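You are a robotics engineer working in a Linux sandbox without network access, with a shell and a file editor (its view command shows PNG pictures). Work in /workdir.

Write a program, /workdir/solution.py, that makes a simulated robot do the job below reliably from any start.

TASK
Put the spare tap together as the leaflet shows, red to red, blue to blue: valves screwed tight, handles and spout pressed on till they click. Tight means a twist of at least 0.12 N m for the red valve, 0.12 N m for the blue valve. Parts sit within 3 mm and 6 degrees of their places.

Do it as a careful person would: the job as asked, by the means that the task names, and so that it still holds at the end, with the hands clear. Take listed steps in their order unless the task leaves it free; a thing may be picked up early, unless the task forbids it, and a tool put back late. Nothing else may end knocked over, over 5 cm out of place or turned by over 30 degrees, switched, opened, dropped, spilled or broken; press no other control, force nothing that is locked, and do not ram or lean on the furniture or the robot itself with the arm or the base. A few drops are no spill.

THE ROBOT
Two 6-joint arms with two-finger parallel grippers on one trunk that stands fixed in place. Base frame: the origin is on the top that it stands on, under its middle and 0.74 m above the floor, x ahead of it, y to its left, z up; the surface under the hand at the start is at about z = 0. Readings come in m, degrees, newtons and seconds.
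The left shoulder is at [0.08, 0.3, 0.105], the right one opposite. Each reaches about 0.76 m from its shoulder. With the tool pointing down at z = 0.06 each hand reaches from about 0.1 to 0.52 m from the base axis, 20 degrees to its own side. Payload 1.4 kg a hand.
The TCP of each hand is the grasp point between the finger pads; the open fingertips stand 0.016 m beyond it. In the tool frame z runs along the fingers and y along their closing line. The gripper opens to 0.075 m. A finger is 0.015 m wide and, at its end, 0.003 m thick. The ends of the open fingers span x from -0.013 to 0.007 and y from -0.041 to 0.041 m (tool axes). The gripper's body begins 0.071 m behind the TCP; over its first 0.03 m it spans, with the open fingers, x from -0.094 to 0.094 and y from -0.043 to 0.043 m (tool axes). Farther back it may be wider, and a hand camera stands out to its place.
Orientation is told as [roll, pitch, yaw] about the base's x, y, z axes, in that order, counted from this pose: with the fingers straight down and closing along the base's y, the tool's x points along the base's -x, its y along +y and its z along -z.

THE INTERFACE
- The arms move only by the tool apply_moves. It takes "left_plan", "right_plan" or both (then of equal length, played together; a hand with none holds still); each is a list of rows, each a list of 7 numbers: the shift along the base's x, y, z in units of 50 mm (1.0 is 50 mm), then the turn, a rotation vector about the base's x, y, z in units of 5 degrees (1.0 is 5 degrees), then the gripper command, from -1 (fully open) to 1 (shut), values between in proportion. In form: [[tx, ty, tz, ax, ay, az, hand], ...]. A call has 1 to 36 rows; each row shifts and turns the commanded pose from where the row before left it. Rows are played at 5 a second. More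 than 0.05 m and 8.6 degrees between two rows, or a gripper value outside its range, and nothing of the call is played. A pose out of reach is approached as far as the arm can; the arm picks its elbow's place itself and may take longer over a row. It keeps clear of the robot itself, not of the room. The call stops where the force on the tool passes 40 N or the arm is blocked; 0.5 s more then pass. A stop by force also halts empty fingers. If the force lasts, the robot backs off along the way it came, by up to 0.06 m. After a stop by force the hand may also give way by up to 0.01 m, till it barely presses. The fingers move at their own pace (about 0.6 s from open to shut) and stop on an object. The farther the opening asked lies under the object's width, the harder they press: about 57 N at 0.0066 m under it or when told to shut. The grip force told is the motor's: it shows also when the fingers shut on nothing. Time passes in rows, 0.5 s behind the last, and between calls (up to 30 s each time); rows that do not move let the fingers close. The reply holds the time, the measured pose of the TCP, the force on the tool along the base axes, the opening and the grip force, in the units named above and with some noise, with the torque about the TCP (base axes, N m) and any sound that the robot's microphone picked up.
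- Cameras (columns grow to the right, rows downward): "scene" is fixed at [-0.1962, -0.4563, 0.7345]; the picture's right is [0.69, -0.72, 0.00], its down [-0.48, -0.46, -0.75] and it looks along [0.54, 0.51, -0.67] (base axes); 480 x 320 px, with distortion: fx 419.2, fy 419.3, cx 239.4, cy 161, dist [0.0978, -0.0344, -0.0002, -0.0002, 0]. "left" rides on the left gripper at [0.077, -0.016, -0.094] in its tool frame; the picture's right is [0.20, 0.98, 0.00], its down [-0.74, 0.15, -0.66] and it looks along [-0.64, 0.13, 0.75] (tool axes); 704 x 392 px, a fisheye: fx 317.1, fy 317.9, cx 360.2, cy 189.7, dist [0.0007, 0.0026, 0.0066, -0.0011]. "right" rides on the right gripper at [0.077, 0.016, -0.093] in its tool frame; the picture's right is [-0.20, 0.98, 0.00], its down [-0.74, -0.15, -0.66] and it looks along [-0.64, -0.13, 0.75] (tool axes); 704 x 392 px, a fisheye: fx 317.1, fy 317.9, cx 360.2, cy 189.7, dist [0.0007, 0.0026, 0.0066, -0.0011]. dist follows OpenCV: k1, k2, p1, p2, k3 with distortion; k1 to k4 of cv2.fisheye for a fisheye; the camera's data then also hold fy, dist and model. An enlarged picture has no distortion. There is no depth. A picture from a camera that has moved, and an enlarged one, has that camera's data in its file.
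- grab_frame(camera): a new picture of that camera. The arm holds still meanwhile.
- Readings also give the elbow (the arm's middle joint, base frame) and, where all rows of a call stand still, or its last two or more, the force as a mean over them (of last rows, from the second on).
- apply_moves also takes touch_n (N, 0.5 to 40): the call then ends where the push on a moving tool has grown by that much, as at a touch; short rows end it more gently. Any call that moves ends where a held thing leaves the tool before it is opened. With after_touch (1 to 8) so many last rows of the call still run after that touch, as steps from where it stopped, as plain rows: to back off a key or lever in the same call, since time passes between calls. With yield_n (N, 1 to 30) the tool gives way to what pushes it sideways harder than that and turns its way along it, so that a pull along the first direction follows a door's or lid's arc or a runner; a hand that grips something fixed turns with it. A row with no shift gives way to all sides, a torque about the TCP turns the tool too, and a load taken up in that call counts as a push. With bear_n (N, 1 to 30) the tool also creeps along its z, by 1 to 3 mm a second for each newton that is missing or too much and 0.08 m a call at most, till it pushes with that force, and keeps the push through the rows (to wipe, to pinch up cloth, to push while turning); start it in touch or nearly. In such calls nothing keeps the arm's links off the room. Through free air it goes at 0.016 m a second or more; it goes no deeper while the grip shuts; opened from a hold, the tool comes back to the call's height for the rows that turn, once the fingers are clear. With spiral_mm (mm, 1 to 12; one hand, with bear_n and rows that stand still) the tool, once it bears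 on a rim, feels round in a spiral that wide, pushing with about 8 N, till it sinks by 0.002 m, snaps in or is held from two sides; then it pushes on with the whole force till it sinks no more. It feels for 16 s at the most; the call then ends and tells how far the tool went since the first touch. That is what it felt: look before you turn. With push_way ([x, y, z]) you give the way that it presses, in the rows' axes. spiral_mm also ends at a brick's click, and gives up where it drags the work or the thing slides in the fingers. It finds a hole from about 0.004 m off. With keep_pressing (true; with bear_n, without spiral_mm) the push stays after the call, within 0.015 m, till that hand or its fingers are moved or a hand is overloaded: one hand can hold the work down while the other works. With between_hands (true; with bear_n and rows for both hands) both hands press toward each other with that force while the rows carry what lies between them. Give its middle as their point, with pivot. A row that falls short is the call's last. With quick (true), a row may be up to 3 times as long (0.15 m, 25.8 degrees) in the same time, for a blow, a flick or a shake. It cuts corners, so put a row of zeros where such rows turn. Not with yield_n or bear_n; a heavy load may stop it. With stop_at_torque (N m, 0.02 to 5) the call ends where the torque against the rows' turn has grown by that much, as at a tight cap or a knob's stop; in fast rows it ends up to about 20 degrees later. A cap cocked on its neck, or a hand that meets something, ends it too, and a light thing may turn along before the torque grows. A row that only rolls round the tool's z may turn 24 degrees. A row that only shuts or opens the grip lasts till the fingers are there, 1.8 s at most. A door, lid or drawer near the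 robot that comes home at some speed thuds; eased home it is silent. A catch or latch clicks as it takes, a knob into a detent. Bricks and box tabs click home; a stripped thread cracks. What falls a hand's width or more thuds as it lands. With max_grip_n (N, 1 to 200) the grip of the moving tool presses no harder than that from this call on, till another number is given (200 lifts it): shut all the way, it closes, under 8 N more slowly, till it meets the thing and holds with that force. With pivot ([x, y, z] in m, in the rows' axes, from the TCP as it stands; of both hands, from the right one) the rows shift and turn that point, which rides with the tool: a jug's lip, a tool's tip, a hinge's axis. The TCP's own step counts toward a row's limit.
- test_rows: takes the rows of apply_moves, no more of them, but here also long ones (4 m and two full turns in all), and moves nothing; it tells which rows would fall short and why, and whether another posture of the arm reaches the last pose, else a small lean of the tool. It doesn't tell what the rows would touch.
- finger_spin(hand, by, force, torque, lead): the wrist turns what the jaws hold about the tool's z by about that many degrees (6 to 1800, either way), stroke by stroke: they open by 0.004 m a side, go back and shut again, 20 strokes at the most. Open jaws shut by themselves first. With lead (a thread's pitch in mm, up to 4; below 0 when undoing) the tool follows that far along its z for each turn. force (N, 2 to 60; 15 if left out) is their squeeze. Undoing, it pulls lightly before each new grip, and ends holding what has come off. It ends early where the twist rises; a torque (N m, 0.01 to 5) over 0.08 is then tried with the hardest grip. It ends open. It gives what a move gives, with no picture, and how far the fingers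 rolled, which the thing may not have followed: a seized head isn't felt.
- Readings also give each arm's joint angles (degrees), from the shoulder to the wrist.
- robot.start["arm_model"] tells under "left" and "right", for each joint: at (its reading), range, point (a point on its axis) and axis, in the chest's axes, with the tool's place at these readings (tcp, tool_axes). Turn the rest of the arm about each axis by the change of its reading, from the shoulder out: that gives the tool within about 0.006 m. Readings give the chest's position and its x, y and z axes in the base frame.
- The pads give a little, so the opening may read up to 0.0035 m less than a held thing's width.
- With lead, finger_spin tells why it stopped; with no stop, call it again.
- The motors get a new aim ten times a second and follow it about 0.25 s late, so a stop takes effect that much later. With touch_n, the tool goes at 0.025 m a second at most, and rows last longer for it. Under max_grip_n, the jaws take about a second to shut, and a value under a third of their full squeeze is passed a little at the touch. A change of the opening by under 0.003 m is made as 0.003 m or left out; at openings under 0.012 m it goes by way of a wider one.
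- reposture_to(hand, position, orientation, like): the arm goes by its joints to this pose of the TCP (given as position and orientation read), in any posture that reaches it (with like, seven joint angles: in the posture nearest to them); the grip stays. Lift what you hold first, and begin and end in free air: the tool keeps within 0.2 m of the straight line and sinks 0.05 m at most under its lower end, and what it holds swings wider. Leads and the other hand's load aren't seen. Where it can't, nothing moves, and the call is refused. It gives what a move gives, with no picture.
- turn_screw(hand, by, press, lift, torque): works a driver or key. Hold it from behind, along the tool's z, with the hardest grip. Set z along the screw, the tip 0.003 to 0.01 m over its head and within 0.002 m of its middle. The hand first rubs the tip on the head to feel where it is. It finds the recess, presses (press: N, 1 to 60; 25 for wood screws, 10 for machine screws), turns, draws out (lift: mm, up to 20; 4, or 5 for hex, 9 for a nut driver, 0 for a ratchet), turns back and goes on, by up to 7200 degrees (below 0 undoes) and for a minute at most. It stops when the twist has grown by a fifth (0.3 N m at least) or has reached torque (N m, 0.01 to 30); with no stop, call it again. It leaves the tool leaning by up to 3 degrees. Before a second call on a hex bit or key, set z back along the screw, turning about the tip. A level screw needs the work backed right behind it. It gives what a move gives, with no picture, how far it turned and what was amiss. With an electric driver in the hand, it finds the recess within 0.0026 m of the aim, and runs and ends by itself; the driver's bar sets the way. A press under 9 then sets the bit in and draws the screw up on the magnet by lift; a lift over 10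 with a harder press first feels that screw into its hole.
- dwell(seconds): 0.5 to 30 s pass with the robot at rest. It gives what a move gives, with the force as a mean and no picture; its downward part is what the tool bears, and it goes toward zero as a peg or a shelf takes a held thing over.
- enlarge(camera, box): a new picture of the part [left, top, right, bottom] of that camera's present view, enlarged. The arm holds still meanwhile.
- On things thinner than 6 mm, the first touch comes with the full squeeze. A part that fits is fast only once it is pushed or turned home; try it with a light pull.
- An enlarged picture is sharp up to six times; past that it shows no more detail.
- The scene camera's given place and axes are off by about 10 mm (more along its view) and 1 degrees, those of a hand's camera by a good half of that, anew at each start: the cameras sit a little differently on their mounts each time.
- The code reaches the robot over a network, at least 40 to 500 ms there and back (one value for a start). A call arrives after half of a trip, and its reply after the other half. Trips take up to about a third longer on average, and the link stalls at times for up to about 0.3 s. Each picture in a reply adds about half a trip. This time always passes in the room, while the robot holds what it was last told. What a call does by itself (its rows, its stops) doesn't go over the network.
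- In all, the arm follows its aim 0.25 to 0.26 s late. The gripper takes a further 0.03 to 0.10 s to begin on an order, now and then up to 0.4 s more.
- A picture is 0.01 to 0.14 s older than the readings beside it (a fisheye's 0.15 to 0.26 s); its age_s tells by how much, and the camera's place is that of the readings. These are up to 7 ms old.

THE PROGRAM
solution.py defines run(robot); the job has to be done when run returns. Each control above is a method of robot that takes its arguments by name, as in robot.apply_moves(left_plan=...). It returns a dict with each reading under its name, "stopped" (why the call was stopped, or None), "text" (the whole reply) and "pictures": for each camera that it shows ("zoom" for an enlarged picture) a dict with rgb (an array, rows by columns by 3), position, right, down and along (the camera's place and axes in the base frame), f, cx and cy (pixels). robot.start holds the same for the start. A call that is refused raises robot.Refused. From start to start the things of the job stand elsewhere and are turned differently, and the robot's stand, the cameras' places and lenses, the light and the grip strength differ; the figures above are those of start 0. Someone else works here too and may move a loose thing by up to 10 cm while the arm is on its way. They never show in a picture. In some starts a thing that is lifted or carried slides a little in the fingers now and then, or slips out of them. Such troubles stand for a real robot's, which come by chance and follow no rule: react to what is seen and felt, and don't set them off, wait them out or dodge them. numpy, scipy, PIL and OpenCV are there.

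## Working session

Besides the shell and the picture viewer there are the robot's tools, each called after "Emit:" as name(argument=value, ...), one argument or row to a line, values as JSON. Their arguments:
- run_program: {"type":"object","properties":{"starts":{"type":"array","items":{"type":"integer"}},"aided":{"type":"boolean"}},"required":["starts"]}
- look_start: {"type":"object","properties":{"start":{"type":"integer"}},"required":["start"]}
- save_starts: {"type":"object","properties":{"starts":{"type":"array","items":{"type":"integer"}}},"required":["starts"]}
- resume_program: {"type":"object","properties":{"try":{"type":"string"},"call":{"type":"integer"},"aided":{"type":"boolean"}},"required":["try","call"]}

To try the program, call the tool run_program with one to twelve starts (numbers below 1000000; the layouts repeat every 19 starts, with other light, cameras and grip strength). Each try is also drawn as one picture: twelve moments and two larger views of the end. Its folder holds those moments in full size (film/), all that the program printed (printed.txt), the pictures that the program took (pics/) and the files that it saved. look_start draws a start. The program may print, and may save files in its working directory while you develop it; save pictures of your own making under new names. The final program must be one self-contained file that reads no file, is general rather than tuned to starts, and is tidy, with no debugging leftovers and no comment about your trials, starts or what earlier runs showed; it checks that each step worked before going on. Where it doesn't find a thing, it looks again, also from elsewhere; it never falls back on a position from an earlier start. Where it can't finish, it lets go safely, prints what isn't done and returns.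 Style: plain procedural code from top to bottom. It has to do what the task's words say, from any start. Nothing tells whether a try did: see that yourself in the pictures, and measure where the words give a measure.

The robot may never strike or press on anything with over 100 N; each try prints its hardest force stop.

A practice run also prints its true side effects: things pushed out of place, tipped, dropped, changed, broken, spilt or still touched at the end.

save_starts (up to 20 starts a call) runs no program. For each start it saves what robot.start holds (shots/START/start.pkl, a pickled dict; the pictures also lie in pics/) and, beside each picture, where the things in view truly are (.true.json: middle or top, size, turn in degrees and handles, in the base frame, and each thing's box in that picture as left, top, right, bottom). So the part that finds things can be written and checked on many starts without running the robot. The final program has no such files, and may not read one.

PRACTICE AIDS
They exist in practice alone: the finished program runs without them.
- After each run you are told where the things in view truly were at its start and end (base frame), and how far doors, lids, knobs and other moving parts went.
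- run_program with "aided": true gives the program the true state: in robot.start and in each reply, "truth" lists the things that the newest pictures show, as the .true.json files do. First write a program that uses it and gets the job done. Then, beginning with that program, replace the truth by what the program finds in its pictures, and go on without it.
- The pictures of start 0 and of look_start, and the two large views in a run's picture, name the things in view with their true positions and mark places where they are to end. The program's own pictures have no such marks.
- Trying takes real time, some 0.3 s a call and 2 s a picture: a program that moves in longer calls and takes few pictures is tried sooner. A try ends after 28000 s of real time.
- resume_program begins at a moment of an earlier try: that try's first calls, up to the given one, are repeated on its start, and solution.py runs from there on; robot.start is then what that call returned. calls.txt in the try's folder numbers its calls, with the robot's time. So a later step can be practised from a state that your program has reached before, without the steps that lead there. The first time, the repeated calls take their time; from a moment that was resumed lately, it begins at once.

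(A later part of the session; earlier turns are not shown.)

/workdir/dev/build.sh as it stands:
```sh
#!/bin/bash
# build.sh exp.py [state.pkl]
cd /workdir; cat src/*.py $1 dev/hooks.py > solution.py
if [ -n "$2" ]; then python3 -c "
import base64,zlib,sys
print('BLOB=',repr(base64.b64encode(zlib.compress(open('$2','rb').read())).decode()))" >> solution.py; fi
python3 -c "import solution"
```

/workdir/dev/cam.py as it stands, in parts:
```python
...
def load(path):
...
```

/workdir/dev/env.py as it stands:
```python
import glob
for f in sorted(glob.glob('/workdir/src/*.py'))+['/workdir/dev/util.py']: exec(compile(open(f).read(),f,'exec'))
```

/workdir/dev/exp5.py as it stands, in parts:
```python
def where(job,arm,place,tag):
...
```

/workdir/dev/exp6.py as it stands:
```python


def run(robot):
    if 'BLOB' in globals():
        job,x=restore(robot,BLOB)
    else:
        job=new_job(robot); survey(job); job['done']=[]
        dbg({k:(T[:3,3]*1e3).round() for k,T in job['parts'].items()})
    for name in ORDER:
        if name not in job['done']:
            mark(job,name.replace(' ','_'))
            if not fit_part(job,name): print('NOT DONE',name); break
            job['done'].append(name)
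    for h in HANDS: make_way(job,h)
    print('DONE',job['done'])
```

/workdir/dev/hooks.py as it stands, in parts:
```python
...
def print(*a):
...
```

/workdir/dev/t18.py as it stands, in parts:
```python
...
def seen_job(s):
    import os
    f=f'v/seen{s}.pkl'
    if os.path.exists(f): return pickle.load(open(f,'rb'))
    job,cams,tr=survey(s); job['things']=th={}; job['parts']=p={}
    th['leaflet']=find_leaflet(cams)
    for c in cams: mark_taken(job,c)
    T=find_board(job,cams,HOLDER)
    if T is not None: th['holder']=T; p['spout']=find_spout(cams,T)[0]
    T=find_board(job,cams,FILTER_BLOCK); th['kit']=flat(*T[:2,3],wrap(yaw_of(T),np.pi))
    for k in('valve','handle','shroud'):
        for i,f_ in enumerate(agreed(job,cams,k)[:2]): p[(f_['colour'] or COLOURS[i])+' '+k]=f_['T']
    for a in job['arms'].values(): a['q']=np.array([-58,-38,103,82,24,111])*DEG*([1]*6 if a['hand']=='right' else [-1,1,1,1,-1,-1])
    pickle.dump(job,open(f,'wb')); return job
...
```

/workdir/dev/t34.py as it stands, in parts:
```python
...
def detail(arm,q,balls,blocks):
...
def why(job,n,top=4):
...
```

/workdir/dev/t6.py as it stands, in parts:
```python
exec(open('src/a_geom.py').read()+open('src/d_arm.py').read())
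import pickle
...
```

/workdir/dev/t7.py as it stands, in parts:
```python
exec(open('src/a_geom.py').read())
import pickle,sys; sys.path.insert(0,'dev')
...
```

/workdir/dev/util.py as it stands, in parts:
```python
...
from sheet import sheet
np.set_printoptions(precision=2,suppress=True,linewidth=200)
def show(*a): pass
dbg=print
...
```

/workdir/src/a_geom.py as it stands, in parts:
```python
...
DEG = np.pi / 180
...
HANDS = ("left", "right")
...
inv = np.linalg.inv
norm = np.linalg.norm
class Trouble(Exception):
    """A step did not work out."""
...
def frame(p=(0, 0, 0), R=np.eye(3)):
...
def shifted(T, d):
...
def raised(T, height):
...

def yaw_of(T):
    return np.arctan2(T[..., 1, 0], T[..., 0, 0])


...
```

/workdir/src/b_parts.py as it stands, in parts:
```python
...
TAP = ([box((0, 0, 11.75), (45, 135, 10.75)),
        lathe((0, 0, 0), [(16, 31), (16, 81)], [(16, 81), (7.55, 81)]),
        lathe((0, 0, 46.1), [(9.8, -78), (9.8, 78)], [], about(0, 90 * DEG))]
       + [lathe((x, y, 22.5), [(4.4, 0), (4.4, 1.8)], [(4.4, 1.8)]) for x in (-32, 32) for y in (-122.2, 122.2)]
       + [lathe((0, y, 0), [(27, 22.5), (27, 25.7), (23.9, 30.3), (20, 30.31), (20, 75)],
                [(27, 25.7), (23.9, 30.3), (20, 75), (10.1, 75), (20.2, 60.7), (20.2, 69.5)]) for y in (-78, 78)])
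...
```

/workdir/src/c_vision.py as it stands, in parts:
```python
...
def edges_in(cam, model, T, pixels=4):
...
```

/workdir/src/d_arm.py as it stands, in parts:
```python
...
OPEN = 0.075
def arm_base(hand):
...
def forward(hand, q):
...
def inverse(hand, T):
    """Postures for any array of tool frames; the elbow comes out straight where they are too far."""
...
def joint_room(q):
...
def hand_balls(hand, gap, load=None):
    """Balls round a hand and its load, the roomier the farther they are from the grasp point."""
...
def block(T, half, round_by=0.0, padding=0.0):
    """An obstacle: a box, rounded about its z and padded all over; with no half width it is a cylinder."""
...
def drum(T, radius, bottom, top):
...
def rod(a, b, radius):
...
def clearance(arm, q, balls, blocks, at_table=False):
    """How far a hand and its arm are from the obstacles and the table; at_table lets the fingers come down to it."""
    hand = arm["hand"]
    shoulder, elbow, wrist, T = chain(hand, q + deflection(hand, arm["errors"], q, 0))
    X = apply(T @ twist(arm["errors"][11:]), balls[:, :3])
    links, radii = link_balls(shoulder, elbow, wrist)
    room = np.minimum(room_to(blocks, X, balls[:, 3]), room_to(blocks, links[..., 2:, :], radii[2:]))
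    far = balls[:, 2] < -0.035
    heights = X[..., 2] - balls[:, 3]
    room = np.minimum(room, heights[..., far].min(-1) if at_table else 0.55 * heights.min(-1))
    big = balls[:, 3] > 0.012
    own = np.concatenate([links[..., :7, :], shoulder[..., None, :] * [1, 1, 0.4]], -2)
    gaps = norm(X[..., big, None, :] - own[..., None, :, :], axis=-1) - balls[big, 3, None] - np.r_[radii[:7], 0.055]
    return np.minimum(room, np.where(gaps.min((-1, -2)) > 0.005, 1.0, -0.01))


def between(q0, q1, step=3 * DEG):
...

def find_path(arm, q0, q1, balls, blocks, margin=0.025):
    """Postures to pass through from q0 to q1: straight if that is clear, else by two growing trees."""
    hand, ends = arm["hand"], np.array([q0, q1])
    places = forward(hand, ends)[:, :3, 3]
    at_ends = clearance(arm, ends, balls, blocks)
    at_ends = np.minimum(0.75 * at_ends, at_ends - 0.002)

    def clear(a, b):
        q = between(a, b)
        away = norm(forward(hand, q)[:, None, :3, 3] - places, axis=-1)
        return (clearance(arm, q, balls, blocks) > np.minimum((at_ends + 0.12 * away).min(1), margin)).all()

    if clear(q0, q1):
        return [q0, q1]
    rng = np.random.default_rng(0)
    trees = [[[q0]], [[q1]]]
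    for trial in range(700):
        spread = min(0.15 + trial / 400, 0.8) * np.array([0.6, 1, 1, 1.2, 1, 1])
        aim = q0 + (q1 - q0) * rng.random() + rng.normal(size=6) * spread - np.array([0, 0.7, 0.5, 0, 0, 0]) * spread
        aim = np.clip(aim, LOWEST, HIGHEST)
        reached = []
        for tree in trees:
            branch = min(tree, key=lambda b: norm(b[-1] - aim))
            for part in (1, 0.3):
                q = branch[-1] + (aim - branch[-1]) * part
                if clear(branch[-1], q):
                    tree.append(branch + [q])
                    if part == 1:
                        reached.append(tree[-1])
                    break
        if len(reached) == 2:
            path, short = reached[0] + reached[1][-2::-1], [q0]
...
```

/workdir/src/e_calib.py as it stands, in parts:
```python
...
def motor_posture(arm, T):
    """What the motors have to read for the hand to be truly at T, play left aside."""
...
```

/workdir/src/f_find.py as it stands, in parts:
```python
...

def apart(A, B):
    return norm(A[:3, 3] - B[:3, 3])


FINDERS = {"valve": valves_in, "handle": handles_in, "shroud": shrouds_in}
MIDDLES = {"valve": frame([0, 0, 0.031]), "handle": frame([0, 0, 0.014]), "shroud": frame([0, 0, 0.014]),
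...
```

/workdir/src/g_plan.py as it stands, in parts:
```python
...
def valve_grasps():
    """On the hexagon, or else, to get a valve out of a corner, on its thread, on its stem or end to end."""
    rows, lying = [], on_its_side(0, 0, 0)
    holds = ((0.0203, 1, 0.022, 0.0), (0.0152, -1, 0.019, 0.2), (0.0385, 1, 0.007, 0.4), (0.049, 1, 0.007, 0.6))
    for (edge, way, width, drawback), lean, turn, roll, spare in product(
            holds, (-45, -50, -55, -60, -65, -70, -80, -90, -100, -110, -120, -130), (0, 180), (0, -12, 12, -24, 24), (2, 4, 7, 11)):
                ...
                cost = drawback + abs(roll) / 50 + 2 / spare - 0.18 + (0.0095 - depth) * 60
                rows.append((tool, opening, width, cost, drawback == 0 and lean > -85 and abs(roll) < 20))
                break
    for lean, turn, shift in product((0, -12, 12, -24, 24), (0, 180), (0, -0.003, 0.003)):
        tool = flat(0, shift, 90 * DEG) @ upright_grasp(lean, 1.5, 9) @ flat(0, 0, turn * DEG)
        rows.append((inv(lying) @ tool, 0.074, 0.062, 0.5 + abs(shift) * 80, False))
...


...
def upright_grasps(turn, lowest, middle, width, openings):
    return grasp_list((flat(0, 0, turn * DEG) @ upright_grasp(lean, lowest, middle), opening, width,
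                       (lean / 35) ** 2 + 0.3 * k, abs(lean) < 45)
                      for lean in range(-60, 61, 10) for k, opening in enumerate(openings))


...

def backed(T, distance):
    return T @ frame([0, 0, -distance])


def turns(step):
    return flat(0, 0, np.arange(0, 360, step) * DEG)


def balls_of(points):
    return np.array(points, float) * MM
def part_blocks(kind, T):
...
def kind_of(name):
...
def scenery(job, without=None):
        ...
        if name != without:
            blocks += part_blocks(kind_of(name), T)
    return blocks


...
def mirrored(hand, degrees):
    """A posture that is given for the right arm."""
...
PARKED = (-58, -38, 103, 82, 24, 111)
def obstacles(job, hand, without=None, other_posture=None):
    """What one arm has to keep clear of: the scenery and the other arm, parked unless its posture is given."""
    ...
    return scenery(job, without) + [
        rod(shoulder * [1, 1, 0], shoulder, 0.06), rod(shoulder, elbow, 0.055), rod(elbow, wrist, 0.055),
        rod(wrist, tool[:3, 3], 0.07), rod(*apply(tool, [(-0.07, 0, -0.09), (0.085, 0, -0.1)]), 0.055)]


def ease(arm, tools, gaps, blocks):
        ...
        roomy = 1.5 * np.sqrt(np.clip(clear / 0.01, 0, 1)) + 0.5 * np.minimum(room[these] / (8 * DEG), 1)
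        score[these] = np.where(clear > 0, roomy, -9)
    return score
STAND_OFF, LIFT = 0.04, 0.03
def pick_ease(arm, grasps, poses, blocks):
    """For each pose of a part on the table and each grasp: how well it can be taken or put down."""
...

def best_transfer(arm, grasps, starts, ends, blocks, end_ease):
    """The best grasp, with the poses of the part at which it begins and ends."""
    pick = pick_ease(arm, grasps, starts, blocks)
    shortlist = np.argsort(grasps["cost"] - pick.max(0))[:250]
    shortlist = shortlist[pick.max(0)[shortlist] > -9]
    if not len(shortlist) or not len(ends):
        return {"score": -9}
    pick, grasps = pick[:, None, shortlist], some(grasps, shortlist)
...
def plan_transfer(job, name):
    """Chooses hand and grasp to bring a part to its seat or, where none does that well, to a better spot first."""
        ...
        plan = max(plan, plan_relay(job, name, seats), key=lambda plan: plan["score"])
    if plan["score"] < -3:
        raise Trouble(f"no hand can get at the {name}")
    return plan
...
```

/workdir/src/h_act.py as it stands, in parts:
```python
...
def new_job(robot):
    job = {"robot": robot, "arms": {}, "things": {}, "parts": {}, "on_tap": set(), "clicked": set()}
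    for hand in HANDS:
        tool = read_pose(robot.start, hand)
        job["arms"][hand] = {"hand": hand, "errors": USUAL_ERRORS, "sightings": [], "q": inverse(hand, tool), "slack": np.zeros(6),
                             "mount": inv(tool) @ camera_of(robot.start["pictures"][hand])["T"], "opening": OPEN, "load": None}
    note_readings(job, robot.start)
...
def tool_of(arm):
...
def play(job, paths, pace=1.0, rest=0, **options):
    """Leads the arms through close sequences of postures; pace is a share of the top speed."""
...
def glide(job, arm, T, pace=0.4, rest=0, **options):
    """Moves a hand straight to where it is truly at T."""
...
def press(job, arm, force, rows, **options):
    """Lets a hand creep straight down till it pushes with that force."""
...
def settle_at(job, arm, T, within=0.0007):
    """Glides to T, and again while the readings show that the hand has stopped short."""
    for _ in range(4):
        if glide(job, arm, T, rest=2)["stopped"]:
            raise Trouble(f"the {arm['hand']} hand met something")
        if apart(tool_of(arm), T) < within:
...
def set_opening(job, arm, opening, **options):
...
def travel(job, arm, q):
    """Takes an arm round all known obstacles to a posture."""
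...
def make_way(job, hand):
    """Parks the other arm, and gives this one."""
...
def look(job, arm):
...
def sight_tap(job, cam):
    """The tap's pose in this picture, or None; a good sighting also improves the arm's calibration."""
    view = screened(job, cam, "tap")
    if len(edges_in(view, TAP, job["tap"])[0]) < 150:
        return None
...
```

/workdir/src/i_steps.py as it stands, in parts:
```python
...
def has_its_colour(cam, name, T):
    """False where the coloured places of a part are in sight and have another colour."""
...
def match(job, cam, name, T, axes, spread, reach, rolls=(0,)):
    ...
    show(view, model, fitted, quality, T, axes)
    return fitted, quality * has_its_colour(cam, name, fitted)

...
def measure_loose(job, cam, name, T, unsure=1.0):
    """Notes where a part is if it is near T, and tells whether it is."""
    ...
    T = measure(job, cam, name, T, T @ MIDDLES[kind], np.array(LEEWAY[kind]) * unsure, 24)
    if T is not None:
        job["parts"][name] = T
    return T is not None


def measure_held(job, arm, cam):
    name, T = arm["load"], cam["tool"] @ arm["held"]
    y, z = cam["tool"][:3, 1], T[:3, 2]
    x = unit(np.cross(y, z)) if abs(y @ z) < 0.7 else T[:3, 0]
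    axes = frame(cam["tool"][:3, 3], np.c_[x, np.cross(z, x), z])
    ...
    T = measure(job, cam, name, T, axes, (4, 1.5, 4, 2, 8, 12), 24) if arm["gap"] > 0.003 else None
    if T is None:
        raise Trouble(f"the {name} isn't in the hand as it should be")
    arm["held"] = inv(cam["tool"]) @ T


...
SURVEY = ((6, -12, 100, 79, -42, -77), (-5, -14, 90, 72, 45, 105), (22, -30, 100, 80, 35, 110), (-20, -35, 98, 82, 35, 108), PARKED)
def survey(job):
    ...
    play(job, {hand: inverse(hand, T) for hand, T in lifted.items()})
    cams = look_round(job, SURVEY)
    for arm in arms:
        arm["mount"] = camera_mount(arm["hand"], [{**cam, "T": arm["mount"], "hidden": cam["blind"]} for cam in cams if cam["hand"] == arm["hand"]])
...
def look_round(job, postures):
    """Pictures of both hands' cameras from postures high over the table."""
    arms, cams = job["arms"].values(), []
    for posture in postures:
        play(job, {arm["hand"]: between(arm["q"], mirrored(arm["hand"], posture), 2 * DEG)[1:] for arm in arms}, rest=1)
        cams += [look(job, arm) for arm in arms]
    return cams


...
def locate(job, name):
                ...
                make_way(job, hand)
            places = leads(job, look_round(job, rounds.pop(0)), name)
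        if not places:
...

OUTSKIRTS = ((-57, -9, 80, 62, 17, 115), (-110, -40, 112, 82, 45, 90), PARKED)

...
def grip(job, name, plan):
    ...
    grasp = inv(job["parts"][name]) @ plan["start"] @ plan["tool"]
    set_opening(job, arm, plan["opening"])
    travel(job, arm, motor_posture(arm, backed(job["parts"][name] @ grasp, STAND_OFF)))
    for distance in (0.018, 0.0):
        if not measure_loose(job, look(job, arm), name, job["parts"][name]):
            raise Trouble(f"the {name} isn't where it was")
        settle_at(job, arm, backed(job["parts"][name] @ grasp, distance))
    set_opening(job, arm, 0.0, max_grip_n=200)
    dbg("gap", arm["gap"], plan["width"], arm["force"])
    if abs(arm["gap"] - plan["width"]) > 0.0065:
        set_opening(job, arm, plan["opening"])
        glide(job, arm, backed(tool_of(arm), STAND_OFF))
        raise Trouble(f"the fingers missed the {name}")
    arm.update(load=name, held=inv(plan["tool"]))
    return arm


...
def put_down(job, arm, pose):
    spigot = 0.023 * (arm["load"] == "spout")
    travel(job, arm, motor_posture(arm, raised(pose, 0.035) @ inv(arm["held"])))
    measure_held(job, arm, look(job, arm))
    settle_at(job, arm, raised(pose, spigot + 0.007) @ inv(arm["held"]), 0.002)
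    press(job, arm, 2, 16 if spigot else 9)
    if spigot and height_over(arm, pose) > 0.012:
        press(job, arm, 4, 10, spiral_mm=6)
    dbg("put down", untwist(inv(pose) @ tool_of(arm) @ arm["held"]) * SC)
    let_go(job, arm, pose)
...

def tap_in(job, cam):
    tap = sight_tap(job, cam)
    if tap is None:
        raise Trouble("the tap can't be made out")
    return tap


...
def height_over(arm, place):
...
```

```bash
cd /workdir && cat > dev/ed.py <<'E'
def sub(path,*pairs):
    p='/workdir/src/'+path; s=open(p).read()
    for a,b in zip(pairs[::2],pairs[1::2]):
        assert s.count(a)==1,(s.count(a),a); s=s.replace(a,b)
    open(p,'w').write(s)
E
python3 - <<'E'
exec(open('dev/ed.py').read())
sub('d_arm.py',
'''    return np.minimum(room, np.where(gaps.min((-1, -2)) > 0.005, 1.0, -0.01))
''','''    gaps = gaps.min((-1, -2))
    return np.minimum(room, np.where(gaps > 0.01, 1.0, gaps - 0.002))
''',
'''    rng = np.random.default_rng(0)
    trees = [[[q0]], [[q1]]]
''','''    trees = [[[q0]], [[q1]]]
    for tree, T in zip(trees, forward(hand, ends)):
        for q in inverse(hand, np.array([way(T, distance) for way in (raised, backed) for distance in (0.04, 0.1)])):
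            if joint_room(q) > 0 and clear(tree[0][0], q):
                tree.append(tree[0] + [q])
''',
"rng.random() + rng.normal(size=6)","CHANCE.random() + CHANCE.normal(size=6)",
"for part in (1, 0.3):","for part in (1, 0.3, 0.1):",
'''def find_path(''','''CHANCE = np.random.default_rng(0)


def find_path(''')
sub('a_geom.py','''def yaw_of(T):''','''def backed(T, distance):
    return T @ frame([0, 0, -distance])


def apart(A, B):
    return norm(A[:3, 3] - B[:3, 3])


def yaw_of(T):''')
sub('f_find.py','''def apart(A, B):
    return norm(A[:3, 3] - B[:3, 3])


''','')
sub('g_plan.py','''def backed(T, distance):
    return T @ frame([0, 0, -distance])


''','',
'''                rows.append((tool, opening, width, cost, drawback == 0 and lean > -85 and abs(roll) < 20))
''','''                rows.append((tool, opening, width, cost, drawback == 0 and lean > -85 and abs(roll) < 20))
                if spare == 4 and lean % 10 == 0:
                    rows += [(tool @ frame([0, side * (0.0035 + width / 10), 0]), opening, width, cost + 0.9, False) for side in (-1, 1)]
''',
'''"""On the hexagon, or else, to get a valve out of a corner, on its thread, on its stem or end to end."""''',
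'''"""On the hexagon, or else, to get a valve out of a corner, on its thread or stem, with one finger brushing it, or end to end."""''',
"for lean in range(-60, 61, 10) for k","for lean in (0, -10, 10, -20, 20, -30, 30, -35, 35, -40, 40) for k",
"(lean / 35) ** 2 + 0.3 * k, abs(lean) < 45)","(lean / 35) ** 2 + 0.3 * k, True)",
'''        score[these] = np.where(clear > 0, roomy, -9)''','''        score[these] = np.where(clear > -0.002, roomy + 700 * np.minimum(clear, 0), -9)''',
'''def best_transfer(arm, grasps, starts, ends, blocks, end_ease):
    """The best grasp, with the poses of the part at which it begins and ends."""
    pick = pick_ease(arm, grasps, starts, blocks)
''','''def best_transfer(arm, grasps, starts, ends, blocks, end_ease):
    """The best grasp, with the poses of the part at which it begins and ends; grasps like those that failed count less."""
    pick = pick_ease(arm, grasps, starts, blocks)
    for failed in arm["failed"]:
        change = inv(failed) @ starts[:, None] @ grasps["tool"]
        pick -= 0.6 * (norm(change[..., :3, 3], axis=-1) < 0.012) * (np.trace(change[..., :3, :3], axis1=-2, axis2=-1) > 2.85)
''',
'''        rod(shoulder * [1, 1, 0], shoulder, 0.06), rod''','''        drum(frame(arm_base(other)), 50, 0, 70), rod''',
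'''    if plan["score"] < -3:
        raise Trouble(f"no hand can get at''','''    if plan["score"] < -5:
        raise Trouble(f"no hand can get at''')
sub('h_act.py','''"opening": OPEN, "load": None}''','''"opening": OPEN, "load": None,
                             "failed": []}''',
'''        if glide(job, arm, T, rest=2)["stopped"]:
''','''        if glide(job, arm, T, rest=2)["stopped"] or apart(tool_of(arm), T) > 0.009:
''',
"if len(edges_in(view, TAP, job[\"tap\"])[0]) < 150:","if len(edges_in(view, TAP, job[\"tap\"])[0]) < 110:")
sub('i_steps.py',
'''    return fitted, quality * has_its_colour(cam, name, fitted)''',
'''    return fitted, quality * (name == job["arms"][cam["hand"]]["load"] or has_its_colour(cam, name, fitted))''',
'''    cams = look_round(job, SURVEY)
''','''    for posture in SURVEY:
        reply = play(job, {arm["hand"]: between(arm["q"], mirrored(arm["hand"], posture), 2 * DEG)[1:] for arm in arms}, rest=1)
        if reply["stopped"]:
            raise Trouble(f"the arms were stopped while looking round: {reply['stopped']}")
        cams += [look(job, arm) for arm in arms]
''',
'''    """Pictures of both hands' cameras from postures high over the table."""
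    arms, cams = job["arms"].values(), []
    for posture in postures:
        play(job, {arm["hand"]: between(arm["q"], mirrored(arm["hand"], posture), 2 * DEG)[1:] for arm in arms}, rest=1)
        cams += [look(job, arm) for arm in arms]
    return cams
''','''    """Pictures of both hands' cameras from those of some postures high over the table for which there is room."""
    cams = []
    for hand, posture in product(HANDS, postures):
        arm, q = make_way(job, hand), mirrored(hand, posture)
        if clearance(arm, q, hand_balls(hand, OPEN), obstacles(job, hand)) > 0.02:
            arm["opening"] = OPEN
            travel(job, arm, q)
            cams.append(look(job, arm))
    return cams
''',
'''            for hand in HANDS:
                make_way(job, hand)
            places =''','''            places =''',
'''(-110, -40, 112, 82, 45, 90), PARKED)''','''(-110, -40, 112, 82, 45, 90))''',
'''    set_opening(job, arm, plan["opening"])
    travel(job, arm, motor_posture(arm, backed(job["parts"][name] @ grasp, STAND_OFF)))
    for distance in (0.018, 0.0):
        if not measure_loose(job, look(job, arm), name, job["parts"][name]):
            raise Trouble(f"the {name} isn't where it was")
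        settle_at(job, arm, backed(job["parts"][name] @ grasp, distance))
    set_opening(job, arm, 0.0, max_grip_n=200)
    dbg("gap", arm["gap"], plan["width"], arm["force"])
    if abs(arm["gap"] - plan["width"]) > 0.0065:
        set_opening(job, arm, plan["opening"])
        glide(job, arm, backed(tool_of(arm), STAND_OFF))
        raise Trouble(f"the fingers missed the {name}")
    arm.update(load=name, held=inv(plan["tool"]))
    return arm
''','''    stand_off = backed(job["parts"][name] @ grasp, STAND_OFF)
    arm["failed"].append(job["parts"][name] @ grasp)
    set_opening(job, arm, plan["opening"])
    travel(job, arm, motor_posture(arm, stand_off))
    try:
        for distance in (0.018, 0.0):
            if not measure_loose(job, look(job, arm), name, job["parts"][name]):
                raise Trouble(f"the {name} isn't where it was")
            settle_at(job, arm, backed(job["parts"][name] @ grasp, distance))
        set_opening(job, arm, 0.0, max_grip_n=200)
        dbg("gap", arm["gap"], plan["width"], arm["force"])
        if abs(arm["gap"] - plan["width"]) > min(0.0065, plan["width"] / 2):
            raise Trouble(f"the fingers missed the {name}")
    except Trouble:
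        set_opening(job, arm, plan["opening"])
        glide(job, arm, stand_off, rest=2)
        raise
    arm.update(load=name, held=inv(plan["tool"]), failed=[])
    return arm
''',
'''def tap_in(job, cam):
    tap = sight_tap(job, cam)
    if tap is None:
        raise Trouble("the tap can't be made out")
    return tap
''','''def tap_in(job, cam):
    """The tap as this picture shows it or, where too little of it shows, as the earlier ones did."""
    tap = sight_tap(job, cam)
    return job["tap"] if tap is None else tap
''')
sub('i_steps.py','''    travel(job, arm, motor_posture(arm, raised(pose, 0.035) @ inv(arm["held"])))
    measure_held(job, arm, look(job, arm))
    settle_at(job, arm, raised(pose, spigot + 0.007) @ inv(arm["held"]), 0.002)
    press(job, arm, 2, 16 if spigot else 9)
''','''    travel(job, arm, motor_posture(arm, raised(pose, 0.035) @ inv(arm["held"])))
    if sees_held(job, arm, look(job, arm)):
        settle_at(job, arm, raised(pose, spigot + 0.007) @ inv(arm["held"]), 0.002)
    elif arm["gap"] < 0.003:
        raise Trouble(f"the {arm['load']} has slipped from the fingers")
    press(job, arm, 2, int(height_over(arm, pose) / 0.003) + 7)
''',
'''def measure_held(job, arm, cam):
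    name, T''','''def sees_held(job, arm, cam):
    """Notes how a hand holds its load, and tells whether the picture shows that."""
    name, T''',
'''    if T is None:
        raise Trouble(f"the {name} isn't in the hand as it should be")
    arm["held"] = inv(cam["tool"]) @ T
''','''    if T is not None:
        arm["held"] = inv(cam["tool"]) @ T
    return T is not None


def measure_held(job, arm, cam):
    if not sees_held(job, arm, cam):
        raise Trouble(f"the {arm['load']} " + ("has slipped from the fingers" if arm["gap"] < 0.003 else "sits awry in the fingers"))
''')
E
sed -i "s/    for a in job\['arms'\].values(): a\['q'\]=np.array(\[-58/    for a in job['arms'].values(): a['q']=np.array([-58/" dev/t18.py
sed -i "s/if os.path.exists(f): return pickle.load(open(f,'rb'))/if os.path.exists(f):\n        j=pickle.load(open(f,'rb'))\n        for a in j['arms'].values(): a['failed']=[]\n        return j/" dev/t18.py
python3 dev/t18.py 6 11 14 8 10; cat > dev/t35.py <<'E'
exec(open('dev/env.py').read())
job=pickle.load(open('runs/024_start6/dev.pkl','rb'))[0]; n='red valve'
for a in job['arms'].values(): a['failed']=[]
for i in range(4):
    t=time.time(); p=plan_transfer(job,n); arm=job['arms'][p['hand']]; G=p['start']@p['tool']; q=motor_posture(arm,backed(G,STAND_OFF))
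    print({k:v for k,v in p.items() if np.ndim(v)==0},p['tool'][:3,3]*1e3,(q/DEG).round(),time.time()-t)
    try: print(len(find_path(arm,mirrored(p['hand'],PARKED),q,hand_balls(p['hand'],p['opening']),obstacles(job,p['hand']))),time.time()-t)
    except Trouble as e: print(e,time.time()-t)
    arm['failed'].append(G)
E
python3 dev/t35.py
```

```text
6 L+60w19/27:-1.8>L+55w22/44:1.7 | R+60w22/44:1.5 | L+0:1.6 | L+0:1.6 | L-10:1.9 | L-10:1.9 | L+20z54:1.9 3s
11 L+55w22/44:1.8 | R-80w22/44:1.2 | L+0:1.6 | L+35:0.3 | L-10:1.9 | L-10:1.9 | L+20z54:1.9 5s
14 R+90w19/27:0.6>R-65w22/44:1.9 | L-130w19/27:-0.8>R-65w22/44:1.8 | L+10:1.5 | L+10:1.5 | L-10:1.9 | L-10:1.9 | R+20z54:1.3>L+20z54:1.7 7s
8 R+55w22/36:1.1 | R+70w22/44:0.8 | R+10:1.5 | R+20:1.3 | R-10:1.9 | R-10:1.7 | R+20z54:1.6 1s
10 R-70w22/44:1.6 | R+55w19/27:0.1>R+55w22/44:1.8 | L-10:1.4 | L+0:1.6 | L-10:1.9 | L-10:1.9 | L+20z54:1.9 5s
{'opening': np.float64(0.023), 'width': np.float64(0.019), 'cost': np.float64(1.02), 'seats': np.False_, 'score': np.float64(-0.48905613550822014), 'hand': 'left', 'to_seat': False} [-7.05  0.    3.43] [-77.  36.  75.  33. -18.  28.] 2.1830313205718994
no clear way for the left arm 11.335652589797974
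{'opening': np.float64(0.023), 'width': np.float64(0.019), 'cost': np.float64(1.02), 'seats': np.False_, 'score': np.float64(-0.96905613550822), 'hand': 'left', 'to_seat': False} [-7.05  0.    3.43] [-77.  36.  75.  33. -18.  28.] 2.0405149459838867
4 10.87825059890747
{'opening': np.float64(0.023), 'width': np.float64(0.019), 'cost': np.float64(1.02), 'seats': np.False_, 'score': np.float64(-1.4490561355082199), 'hand': 'left', 'to_seat': False} [-7.05  0.    3.43] [-77.  36.  75.  33. -18.  28.] 2.036001205444336
no clear way for the left arm 11.297075986862183
{'opening': np.float64(0.023), 'width': np.float64(0.019), 'cost': np.float64(1.02), 'seats': np.False_, 'score': np.float64(-1.92905613550822), 'hand': 'left', 'to_seat': False} [-7.05  0.    3.43] [-77.  36.  75.  33. -18.  28.] 2.058725595474243
no clear way for the left arm 11.516143560409546
```

```bash
cd /workdir && cat > dev/t35.py <<'E'
exec(open('dev/t34.py').read().rsplit("if __name__",1)[0])
job=pickle.load(open('runs/024_start6/dev.pkl','rb'))[0]; n='red valve'
for a in job['arms'].values(): a['failed']=[]
p=plan_transfer(job,n); arm=job['arms'][p['hand']]; G=p['start']@p['tool']; bl=obstacles(job,'left'); balls=hand_balls('left',p['opening'])
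print(job['parts']['spout'][:3,3],yaw_of(job['parts']['spout'])/DEG,G[:3,3])
for nm,way in(('back',backed),('up',raised),('x',lambda T,d:shifted(T,[d,0,0]))):
  for d in (0,.02,.04,.07,.1,.15):
    q=motor_posture(arm,way(backed(G,STAND_OFF),d)); c,b,t,s=detail(arm,q[None,None],balls,bl); print(nm,d,(c*1e3).round(1),bl[b[0]][4].round(2),(q/DEG).round())
why(job,n,5)
E
python3 dev/t35.py | cut -c1-150
```

```text
[ 0.22 -0.12  0.03] 171.01040374910278 [ 0.16 -0.24  0.02]
back 0 [9.4] [ 0.18 -0.11  0.16] [-77.  36.  75.  33. -18.  28.]
back 0.02 [-10.4] [ 0.18 -0.11  0.16] [-76.  33.  76.  35. -18.  28.]
back 0.04 [-14.3] [ 0.18 -0.11  0.16] [-75.  31.  77.  37. -19.  29.]
back 0.07 [1.4] [ 0.16 -0.11  0.16] [-74.  27.  77.  41. -19.  30.]
back 0.1 [2.9] [ 0.16 -0.11  0.16] [-73.  23.  76.  45. -20.  31.]
back 0.15 [4.7] [ 0.16 -0.11  0.16] [-70.  19.  73.  54. -21.  34.]
up 0 [9.4] [ 0.18 -0.11  0.16] [-77.  36.  75.  33. -18.  28.]
up 0.02 [-3.3] [ 0.18 -0.11  0.16] [-77.  36.  71.  37. -18.  28.]
up 0.04 [-17.6] [ 0.18 -0.11  0.16] [-77.  36.  67.  41. -18.  28.]
up 0.07 [-9.4] [ 0.18 -0.11  0.16] [-77.  36.  59.  48. -18.  28.]
up 0.1 [1.1] [ 0.18 -0.11  0.16] [-77.  38.  49.  57. -18.  28.]
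up 0.15 [43.3] [ 0.18 -0.11  0.16] [-77.  51.  13.  80. -18.  28.]
x 0 [9.4] [ 0.18 -0.11  0.16] [-77.  36.  75.  33. -18.  28.]
x 0.02 [-2.3] [ 0.21 -0.11  0.15] [-74.  38.  72.  34. -19.  30.]
x 0.04 [-19.5] [ 0.22 -0.12  0.13] [-72.  40.  69.  36. -20.  32.]
x 0.07 [5.3] [ 0.22 -0.12  0.07] [-69.  43.  64.  40. -22.  35.]
x 0.1 [13.5] [ 0.22 -0.19  0.  ] [-66.  47.  56.  44. -23.  38.]
x 0.15 [43.4] [ 0.22 -0.19  0.  ] [-61.  57.  37.  55. -26.  43.]
left reachable 502 of 2252
   obst 0.4 at [ 0.22 -0.19  0.  ] table 30 self 156 w/open 0.019 0.023 z [-0.15 -0.57 -0.8 ] q [-78.  43.  71.  29. -17.  27.]
   obst 0.1 at [ 0.22 -0.19  0.  ] table 42 self 148 w/open 0.019 0.023 z [-0.13 -0.5  -0.85] q [-79.  47.  62.  39. -15.  27.]
   obst -0.1 at [ 0.22 -0.19  0.  ] table 45 self 137 w/open 0.019 0.027 z [-0.31 -0.46 -0.84] q [-76.  54.  50.  50. -25.  26.]
   obst -1.5 at [ 0.22 -0.12  0.13] table 44 self 136 w/open 0.019 0.023 z [-0.31 -0.46 -0.84] q [-75.  55.  48.  51. -26.  26.]
   obst -1.6 at [ 0.22 -0.19  0.  ] table 30 self 156 w/open 0.019 0.027 z [-0.15 -0.57 -0.8 ] q [-78.  43.  71.  29. -17.  27.]
   obst 0.4 at [ 0.22 -0.19  0.  ] table 30 self 156 w/open 0.019 0.023 z [-0.15 -0.57 -0.8 ] q [-78.  43.  71.  29. -17.  27.]
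   obst 0.1 at [ 0.22 -0.19  0.  ] table 42 self 148 w/open 0.019 0.023 z [-0.13 -0.5  -0.85] q [-79.  47.  62.  39. -15.  27.]
   obst -0.1 at [ 0.22 -0.19  0.  ] table 45 self 137 w/open 0.019 0.027 z [-0.31 -0.46 -0.84] q [-76.  54.  50.  50. -25.  26.]
   obst -1.5 at [ 0.22 -0.12  0.13] table 44 self 136 w/open 0.019 0.023 z [-0.31 -0.46 -0.84] q [-75.  55.  48.  51. -26.  26.]
   obst -1.6 at [ 0.22 -0.19  0.  ] table 30 self 156 w/open 0.019 0.027 z [-0.15 -0.57 -0.8 ] q [-78.  43.  71.  29. -17.  27.]
right reachable 1053 of 2252
   obst -1.2 at [ 0.22 -0.19  0.  ] table 45 self 15 w/open 0.019 0.027 z [-0.39  0.08 -0.92] q [ 26.  -5. 138.  67.  15. -49.]
   obst -1.5 at [ 0.22 -0.19  0.  ] table 41 self 3 w/open 0.019 0.027 z [-0.24 -0.14 -0.96] q [ 39.  -7. 140.  65.   4. -35.]
   obst -1.7 at [ 0.22 -0.19  0.  ] table 46 self 3 w/open 0.019 0.027 z [-0.28  0.41 -0.87] q [ 11. -15. 144.  66.  28. -61.]
   obst -2.2 at [ 0.22 -0.19  0.  ] table 41 self 7 w/open 0.019 0.023 z [-0.24 -0.14 -0.96] q [ 38.  -6. 140.  65.   3. -36.]
   obst -2.6 at [ 0.22 -0.19  0.  ] table 46 self 7 w/open 0.019 0.027 z [-0.34  0.25 -0.91] q [ 19. -11. 141.  66.  21. -54.]
   obst 3.1 at [ 0.22 -0.19  0.  ] table 54 self -15 w/open 0.019 0.027 z [ 0.09  0.3  -0.95] q [ 30. -44. 154.  57.  13. -41.]
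   obst 1.6 at [ 0.18 -0.11  0.16] table 45 self -17 w/open 0.019 0.027 z [-0.05 -0.19 -0.98] q [ 49. -14. 144.  62.  -4. -23.]
   obst 1.5 at [ 0.22 -0.19  0.  ] table 47 self -9 w/open 0.019 0.027 z [-0.04  0.51 -0.86] q [  6. -34. 153.  62.  31. -63.]
   obst 0.8 at [ 0.22 -0.19  0.  ] table 49 self -4 w/open 0.019 0.027 z [-0.2   0.03 -0.98] q [ 34. -16. 143.  62.   9. -39.]
   obst 2.0 at [ 0.22 -0.19  0.  ] table 30 self -19 w/open 0.019 0.027 z [ 0.02  0.64 -0.77] q [ -9. -34. 155.  66.  40. -80.]
```

```bash
cd /workdir && python3 - <<'E'
exec(open('dev/ed.py').read())
sub('g_plan.py','''            blocks += part_blocks(kind_of(name), T)
    return blocks
''','''            blocks += part_blocks(kind_of(name), T) + [block(T @ frame([0.05, 0, 0.095]), (0.04, 0, 0.025), 0.0, 0.008)] * (name == "spout")
    return blocks
''')
E
cat > dev/t35.py <<'E'
exec(open('dev/env.py').read())
job=pickle.load(open('runs/024_start6/dev.pkl','rb'))[0]; n='red valve'
for a in job['arms'].values(): a['failed']=[]
for i in range(3):
    t=time.time(); p=plan_transfer(job,n); arm=job['arms'][p['hand']]; G=p['start']@p['tool']; q=motor_posture(arm,backed(G,STAND_OFF))
    print([v for k,v in p.items() if np.ndim(v)==0],p['tool'][:3,3]*1e3,(q/DEG).round(),time.time()-t)
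    try: print(len(find_path(arm,mirrored(p['hand'],PARKED),q,hand_balls(p['hand'],p['opening']),obstacles(job,p['hand']))),time.time()-t)
    except Trouble as e: print(e,time.time()-t)
    arm['failed'].append(G)
E
sed -i 's/^np.set_printoptions(precision=2,suppress=True,linewidth=200)/np.set_printoptions(precision=2,suppress=True,linewidth=200,legacy="1.25")/' dev/util.py
python3 dev/t35.py; python3 dev/t18.py 0 1 2 5 9 13 15| cut -c1-200; dev/build.sh dev/exp6.py
```

```text
[0.027, 0.019, 1.6600000000000001, False, -2.194880695289866, 'right', False] [-9.23  3.56 -4.91] [ 39.  -8. 132.  75.   4. -35.] 1.9210872650146484
4 1.9517450332641602
[0.027, 0.019, 1.6600000000000001, False, -2.6748806952898656, 'right', False] [-9.23  3.56 -4.91] [ 39.  -8. 132.  75.   4. -35.] 1.8673202991485596
3 1.8943147659301758
[0.027, 0.019, 2.08, False, -2.723106724646204, 'right', False] [-11.87   0.63   2.4 ] [  4. -15. 136.  77.  26. -67.] 1.8824565410614014
3 1.978393316268921
0 R-96w62/74:1.0>R-65w22/44:1.9 | R+65w22/44:1.4 | L+0:1.5 | L+10:1.5 | L-10:1.9 | L-10:1.9 | R+20z54:1.9 4s
1 L+55w22/44:1.4 | R+70w7/15:0.4>R-70w22/44:1.8 | L+0:1.6 | L+20:0.9 | L-10:1.9 | L-10:1.9 | R+20z54:1.9 4s
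2 L-70w22/44:1.6 | L+130w19/27:0.8>L-65w22/44:1.9 | L+10:1.5 | L+10:1.5 | L-10:1.9 | missing | L+20z54:1.2>L+25z39:1.1 5s
5 R+65w22/44:1.4 | R-130w19/27:0.5>R-70w22/44:1.7 | L+10:1.5 | L+10:1.3 | L-10:1.9 | L-20:1.6 | R+20z54:1.9 4s
9 L+60w22/44:1.3 | R+65w22/44:1.4 | L+0:1.6 | L+0:1.6 | L-10:1.9 | L+0:1.9 | R+30z55:1.4 1s
13 R+55w22/44:1.8 | R-120w22/44:1.5>R-65w22/44:1.9 | R+0:1.6 | R+0:1.6 | R+0:1.2 | R-30:1.2 | R+20z54:1.9 5s
15 R+65w22/44:0.9 | R-120w19/41:1.1>R-65w22/44:1.9 | L+0:1.6 | L+0:1.6 | L+0:1.8 | L-10:1.7 | R+20z54:1.4>L+25z54:1.7 5s
```

Emit:
run_program(
  starts=[6,7,8,9,10,11],
  aided=true,
)

```text
start 6: the program ran to its end; ended at 1096 s after 628 calls; force stops 0; side effects: none; picture: runs/025_start6/film.png
truly, at the start (base frame, m): valve shroud middle [0.263, 0.348, 0.014], turned -27.0 degrees; valve shroud middle [0.11, 0.446, 0.014], turned 125.0 degrees; red valve middle [0.16, -0.214, 0.013], turned 73.0 degrees; red cross handle middle [0.343, 0.241, 0.014], turned 26.0 degrees; blue valve middle [0.399, -0.21, 0.013], turned 164.0 degrees; blue cross handle middle [0.353, 0.114, 0.014], turned 30.0 degrees; swan spout middle [0.175, -0.112, 0.089], turned -101.0 degrees; valve holder middle [0.217, -0.191, 0.014], turned -97.0 degrees; tap leaflet middle [0.564, 0.097, 0.133], turned -90.0 degrees; filter spout middle [0.337, 0.598, 0.085], turned -30.0 degrees; spout holder middle [0.31, 0.63, 0.013], turned -90.0 degrees; hose connector middle [0.27, 0.63, 0.036], turned -90.0 degrees; flow knob middle [0.18, 0.63, 0.011], turned -90.0 degrees; filter housing middle [0.375, 0.735, 0.051], turned -90.0 degrees
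truly, at the end (base frame, m): valve shroud middle [0.24, 0.052, 0.09], turned -175.0 degrees; valve shroud middle [0.241, 0.208, 0.09], turned 127.0 degrees; red cross handle middle [0.24, 0.208, 0.12], turned 1.0 degrees; blue cross handle middle [0.24, 0.052, 0.12], turned -90.0 degrees; swan spout middle [0.191, 0.129, 0.145], turned -89.0 degrees; filter spout middle [0.337, 0.598, 0.085], turned -30.0 degrees; hose connector middle [0.27, 0.63, 0.036], turned -90.0 degrees; valve holder middle [0.245, -0.194, 0.014], turned -88.0 degrees; spout holder middle [0.31, 0.63, 0.013], turned -90.0 degrees; flow knob middle [0.18, 0.63, 0.011], turned -90.0 degrees
#34 red valve: the fingers missed the red valve
#42 red valve: the left arm didn't get where it should
#192 blue valve: the right arm was stopped on its way: stopped in row 11 (right hand): the held thing left the tool; the commanded pose is now the measured one
#204 blue valve: the blue valve isn't where it was
#483 blue handle: the blue handle has slipped from the fingers
#588 spout: it doesn't sit right yet
#628 DONE ['red valve', 'blue valve', 'red shroud', 'blue shroud', 'red handle', 'blue handle', 'spout']

start 7: the program ran to its end; ended at 889 s after 509 calls; force stops 1, the hardest at 40 N; side effects: none; picture: runs/025_start7/film.png
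truly, at the start (base frame, m): valve shroud middle [0.154, 0.21, 0.014], turned -95.0 degrees; valve shroud middle [0.222, 0.313, 0.014], turned 171.0 degrees; red valve middle [0.229, -0.169, 0.013], turned -93.0 degrees; red cross handle middle [0.564, 0.314, 0.014], turned 150.0 degrees; blue valve middle [0.209, -0.047, 0.011], turned 172.0 degrees; blue cross handle middle [0.383, -0.042, 0.014], turned 135.0 degrees; swan spout middle [0.368, -0.153, 0.089], turned -97.0 degrees; valve holder middle [0.415, -0.23, 0.014], turned -93.0 degrees; filter spout middle [0.387, 0.448, 0.085], turned -30.0 degrees; spout holder middle [0.36, 0.48, 0.013], turned -90.0 degrees; hose connector middle [0.32, 0.48, 0.036], turned -90.0 degrees; flow knob middle [0.23, 0.48, 0.011], turned -90.0 degrees; filter housing middle [0.425, 0.585, 0.051], turned -90.0 degrees; filter housing middle [0.33, 0.585, 0.051], turned -90.0 degrees; tap leaflet middle [0.583, -0.019, 0.133], turned -92.0 degrees; filter housing middle [0.235, 0.585, 0.051], turned -90.0 degrees
truly, at the end (base frame, m): valve shroud middle [0.29, 0.058, 0.09], turned -48.0 degrees; valve shroud middle [0.29, -0.098, 0.09], turned -38.0 degrees; red cross handle middle [0.29, 0.058, 0.12], turned 91.0 degrees; blue cross handle middle [0.29, -0.098, 0.12], turned 180.0 degrees; swan spout middle [0.241, -0.019, 0.145], turned -91.0 degrees; filter spout middle [0.387, 0.448, 0.085], turned -30.0 degrees; hose connector middle [0.32, 0.48, 0.036], turned -90.0 degrees; flow knob middle [0.23, 0.48, 0.011], turned -90.0 degrees; filter housing middle [0.235, 0.585, 0.051], turned -90.0 degrees; spout holder middle [0.36, 0.48, 0.013], turned -90.0 degrees; filter housing middle [0.33, 0.585, 0.051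], turned -90.0 degrees; filter housing middle [0.425, 0.585, 0.051], turned -90.0 degrees; valve holder middle [0.415, -0.23, 0.014], turned -94.0 degrees
#240 red shroud: the red shroud isn't where it was
#351 red handle: the left arm was stopped on its way: stopped in row 3 (left hand): the force on the tool passed its limit at 40 N (the readings are from after the stop); the commanded pose is now the measured one
#509 DONE ['red valve', 'blue valve', 'red shroud', 'blue shroud', 'red handle', 'blue handle', 'spout']

start 8: the program ran to its end; ended at 902 s after 526 calls; force stops 0; side effects: none; picture: runs/025_start8/film.png
truly, at the start (base frame, m): valve shroud middle [0.396, -0.043, 0.014], turned 158.0 degrees; valve shroud middle [0.397, 0.107, 0.014], turned 74.0 degrees; red valve middle [0.367, -0.193, 0.013], turned -130.0 degrees; red cross handle middle [0.112, 0.112, 0.014], turned 128.0 degrees; blue valve middle [0.435, -0.228, 0.013], turned 168.0 degrees; blue cross handle middle [0.206, -0.002, 0.014], turned -107.0 degrees; swan spout middle [0.263, -0.351, 0.089], turned -80.0 degrees; filter spout middle [0.387, 0.348, 0.085], turned -30.0 degrees; valve holder middle [0.331, -0.41, 0.014], turned -76.0 degrees; hose connector middle [0.32, 0.38, 0.036], turned -90.0 degrees; spout holder middle [0.36, 0.38, 0.013], turned -90.0 degrees; flow knob middle [0.23, 0.38, 0.011], turned -90.0 degrees; tap leaflet middle [0.6, -0.105, 0.133], turned -88.0 degrees; filter housing middle [0.425, 0.485, 0.051], turned -90.0 degrees; filter housing middle [0.33, 0.485, 0.051], turned -90.0 degrees; filter housing middle [0.235, 0.485, 0.051], turned -90.0 degrees
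truly, at the end (base frame, m): valve shroud middle [0.291, -0.042, 0.09], turned -156.0 degrees; valve shroud middle [0.29, -0.199, 0.09], turned 43.0 degrees; red cross handle middle [0.29, -0.042, 0.12], turned 90.0 degrees; blue cross handle middle [0.29, -0.198, 0.12], turned -180.0 degrees; swan spout middle [0.241, -0.119, 0.145], turned -91.0 degrees; filter spout middle [0.387, 0.348, 0.085], turned -30.0 degrees; flow knob middle [0.23, 0.38, 0.011], turned -90.0 degrees; valve holder middle [0.331, -0.409, 0.014], turned -76.0 degrees; spout holder middle [0.36, 0.38, 0.013], turned -90.0 degrees
#526 DONE ['red valve', 'blue valve', 'red shroud', 'blue shroud', 'red handle', 'blue handle', 'spout']

start 9: the program ran to its end; ended at 799 s after 449 calls; force stops 0; side effects: none; picture: runs/025_start9/film.png
truly, at the start (base frame, m): valve shroud middle [0.127, 0.172, 0.014], turned -59.0 degrees; valve shroud middle [0.24, 0.461, 0.014], turned -158.0 degrees; red valve middle [0.399, 0.042, 0.013], turned 109.0 degrees; red cross handle middle [0.37, 0.281, 0.014], turned -6.0 degrees; blue valve middle [0.339, -0.241, 0.013], turned 152.0 degrees; blue cross handle middle [0.364, 0.174, 0.014], turned 99.0 degrees; swan spout middle [0.148, -0.049, 0.089], turned -65.0 degrees; tap leaflet middle [0.548, 0.18, 0.133], turned -90.0 degrees; valve holder middle [0.228, -0.088, 0.014], turned -61.0 degrees; filter spout middle [0.337, 0.648, 0.085], turned -30.0 degrees; spout holder middle [0.31, 0.68, 0.013], turned -90.0 degrees
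truly, at the end (base frame, m): valve shroud middle [0.24, 0.258, 0.09], turned -58.0 degrees; valve shroud middle [0.24, 0.102, 0.09], turned -170.0 degrees; red cross handle middle [0.24, 0.258, 0.12], turned 0.0 degrees; blue cross handle middle [0.24, 0.102, 0.12], turned 91.0 degrees; swan spout middle [0.191, 0.181, 0.145], turned -91.0 degrees; filter spout middle [0.337, 0.648, 0.085], turned -30.0 degrees; tap leaflet middle [0.548, 0.18, 0.133], turned -90.0 degrees; flow knob middle [0.18, 0.68, 0.011], turned -90.0 degrees; valve holder middle [0.229, -0.088, 0.014], turned -61.0 degrees
#223 red shroud: the left hand met something
#449 DONE ['red valve', 'blue valve', 'red shroud', 'blue shroud', 'red handle', 'blue handle', 'spout']

start 10: the program ran to its end; ended at 1143 s after 588 calls; force stops 0; side effects: none; picture: runs/025_start10/film.png
truly, at the start (base frame, m): valve shroud middle [0.448, 0.256, 0.014], turned 39.0 degrees; valve shroud middle [0.469, 0.335, 0.014], turned 179.0 degrees; red valve middle [0.262, -0.09, 0.013], turned 93.0 degrees; red cross handle middle [0.135, 0.522, 0.014], turned -121.0 degrees; blue valve middle [0.415, -0.125, 0.013], turned 77.0 degrees; blue cross handle middle [0.378, 0.366, 0.014], turned -91.0 degrees; swan spout middle [0.397, 0.069, 0.089], turned -104.0 degrees; tap leaflet middle [0.608, 0.138, 0.133], turned -89.0 degrees; valve holder middle [0.435, -0.013, 0.014], turned -100.0 degrees; filter spout middle [0.387, 0.648, 0.085], turned -30.0 degrees; spout holder middle [0.36, 0.68, 0.013], turned -90.0 degrees; hose connector middle [0.32, 0.68, 0.036], turned -90.0 degrees; flow knob middle [0.23, 0.68, 0.011], turned -90.0 degrees
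truly, at the end (base frame, m): valve shroud middle [0.289, 0.102, 0.09], turned 25.0 degrees; valve shroud middle [0.29, 0.258, 0.09], turned 133.0 degrees; red valve middle [0.29, 0.258, 0.091], turned -149.0 degrees; red cross handle middle [0.286, 0.602, 0.018], turned -52.0 degrees; blue valve middle [0.29, 0.102, 0.091], turned -118.0 degrees; blue cross handle middle [0.378, 0.366, 0.014], turned -91.0 degrees; swan spout middle [0.397, 0.069, 0.089], turned -104.0 degrees; filter spout middle [0.387, 0.648, 0.085], turned -30.0 degrees; hose connector middle [0.32, 0.68, 0.036], turned -90.0 degrees; flow knob middle [0.23, 0.68, 0.011], turned -90.0 degrees; spout holder middle [0.36, 0.68, 0.013], turned -90.0 degrees
#357 red handle: the fingers missed the red handle
#378 red handle: the left arm was stopped on its way: stopped in row 11 (left hand): the held thing left the tool; the commanded pose is now the measured one
#408 red handle: the red handle is nowhere to be seen
#443 red handle: the red handle is nowhere to be seen
#479 red handle: the red handle is nowhere to be seen
#515 red handle: the red handle is nowhere to be seen
#551 red handle: the red handle is nowhere to be seen
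#587 red handle: the red handle is nowhere to be seen
#587 NOT DONE red handle
#588 DONE ['red valve', 'blue valve', 'red shroud', 'blue shroud']

start 11: the program ran to its end; ended at 938 s after 531 calls; force stops 0; side effects: none; picture: runs/025_start11/film.png
truly, at the start (base frame, m): valve shroud middle [0.467, 0.36, 0.014], turned -2.0 degrees; valve shroud middle [0.147, 0.29, 0.014], turned 104.0 degrees; red valve middle [0.453, -0.039, 0.013], turned 111.0 degrees; red cross handle middle [0.406, 0.21, 0.014], turned -48.0 degrees; blue valve middle [0.34, -0.335, 0.011], turned -62.0 degrees; blue cross handle middle [0.273, 0.279, 0.014], turned -108.0 degrees; swan spout middle [0.274, -0.099, 0.089], turned -99.0 degrees; valve holder middle [0.319, -0.176, 0.014], turned -95.0 degrees; filter spout middle [0.387, 0.548, 0.085], turned -30.0 degrees; tap leaflet middle [0.608, 0.092, 0.133], turned -87.0 degrees; spout holder middle [0.36, 0.58, 0.013], turned -90.0 degrees; hose connector middle [0.32, 0.58, 0.036], turned -90.0 degrees; filter housing middle [0.425, 0.685, 0.051], turned -90.0 degrees; filter housing middle [0.33, 0.685, 0.051], turned -90.0 degrees; filter housing middle [0.235, 0.685, 0.051], turned -90.0 degrees
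truly, at the end (base frame, m): valve shroud middle [0.289, 0.158, 0.09], turned -16.0 degrees; valve shroud middle [0.29, 0.002, 0.09], turned 105.0 degrees; red cross handle middle [0.29, 0.158, 0.12], turned -89.0 degrees; blue cross handle middle [0.29, 0.002, 0.12], turned 180.0 degrees; swan spout middle [0.241, 0.08, 0.145], turned -90.0 degrees; filter spout middle [0.387, 0.548, 0.085], turned -30.0 degrees; hose connector middle [0.32, 0.58, 0.036], turned -90.0 degrees; flow knob middle [0.23, 0.58, 0.011], turned -90.0 degrees; spout holder middle [0.36, 0.58, 0.013], turned -90.0 degrees; filter housing middle [0.235, 0.685, 0.051], turned -90.0 degrees; valve holder middle [0.318, -0.176, 0.014], turned -95.0 degrees; filter housing middle [0.33, 0.685, 0.051], turned -90.0 degrees; filter housing middle [0.425, 0.685, 0.051], turned -90.0 degrees
#31 red valve: the red valve has slipped from the fingers
#163 blue valve: the right arm was stopped on its way: stopped in row 4 (right hand): the held thing left the tool; the commanded pose is now the measured one
#531 DONE ['red valve', 'blue valve', 'red shroud', 'blue shroud', 'red handle', 'blue handle', 'spout']
```

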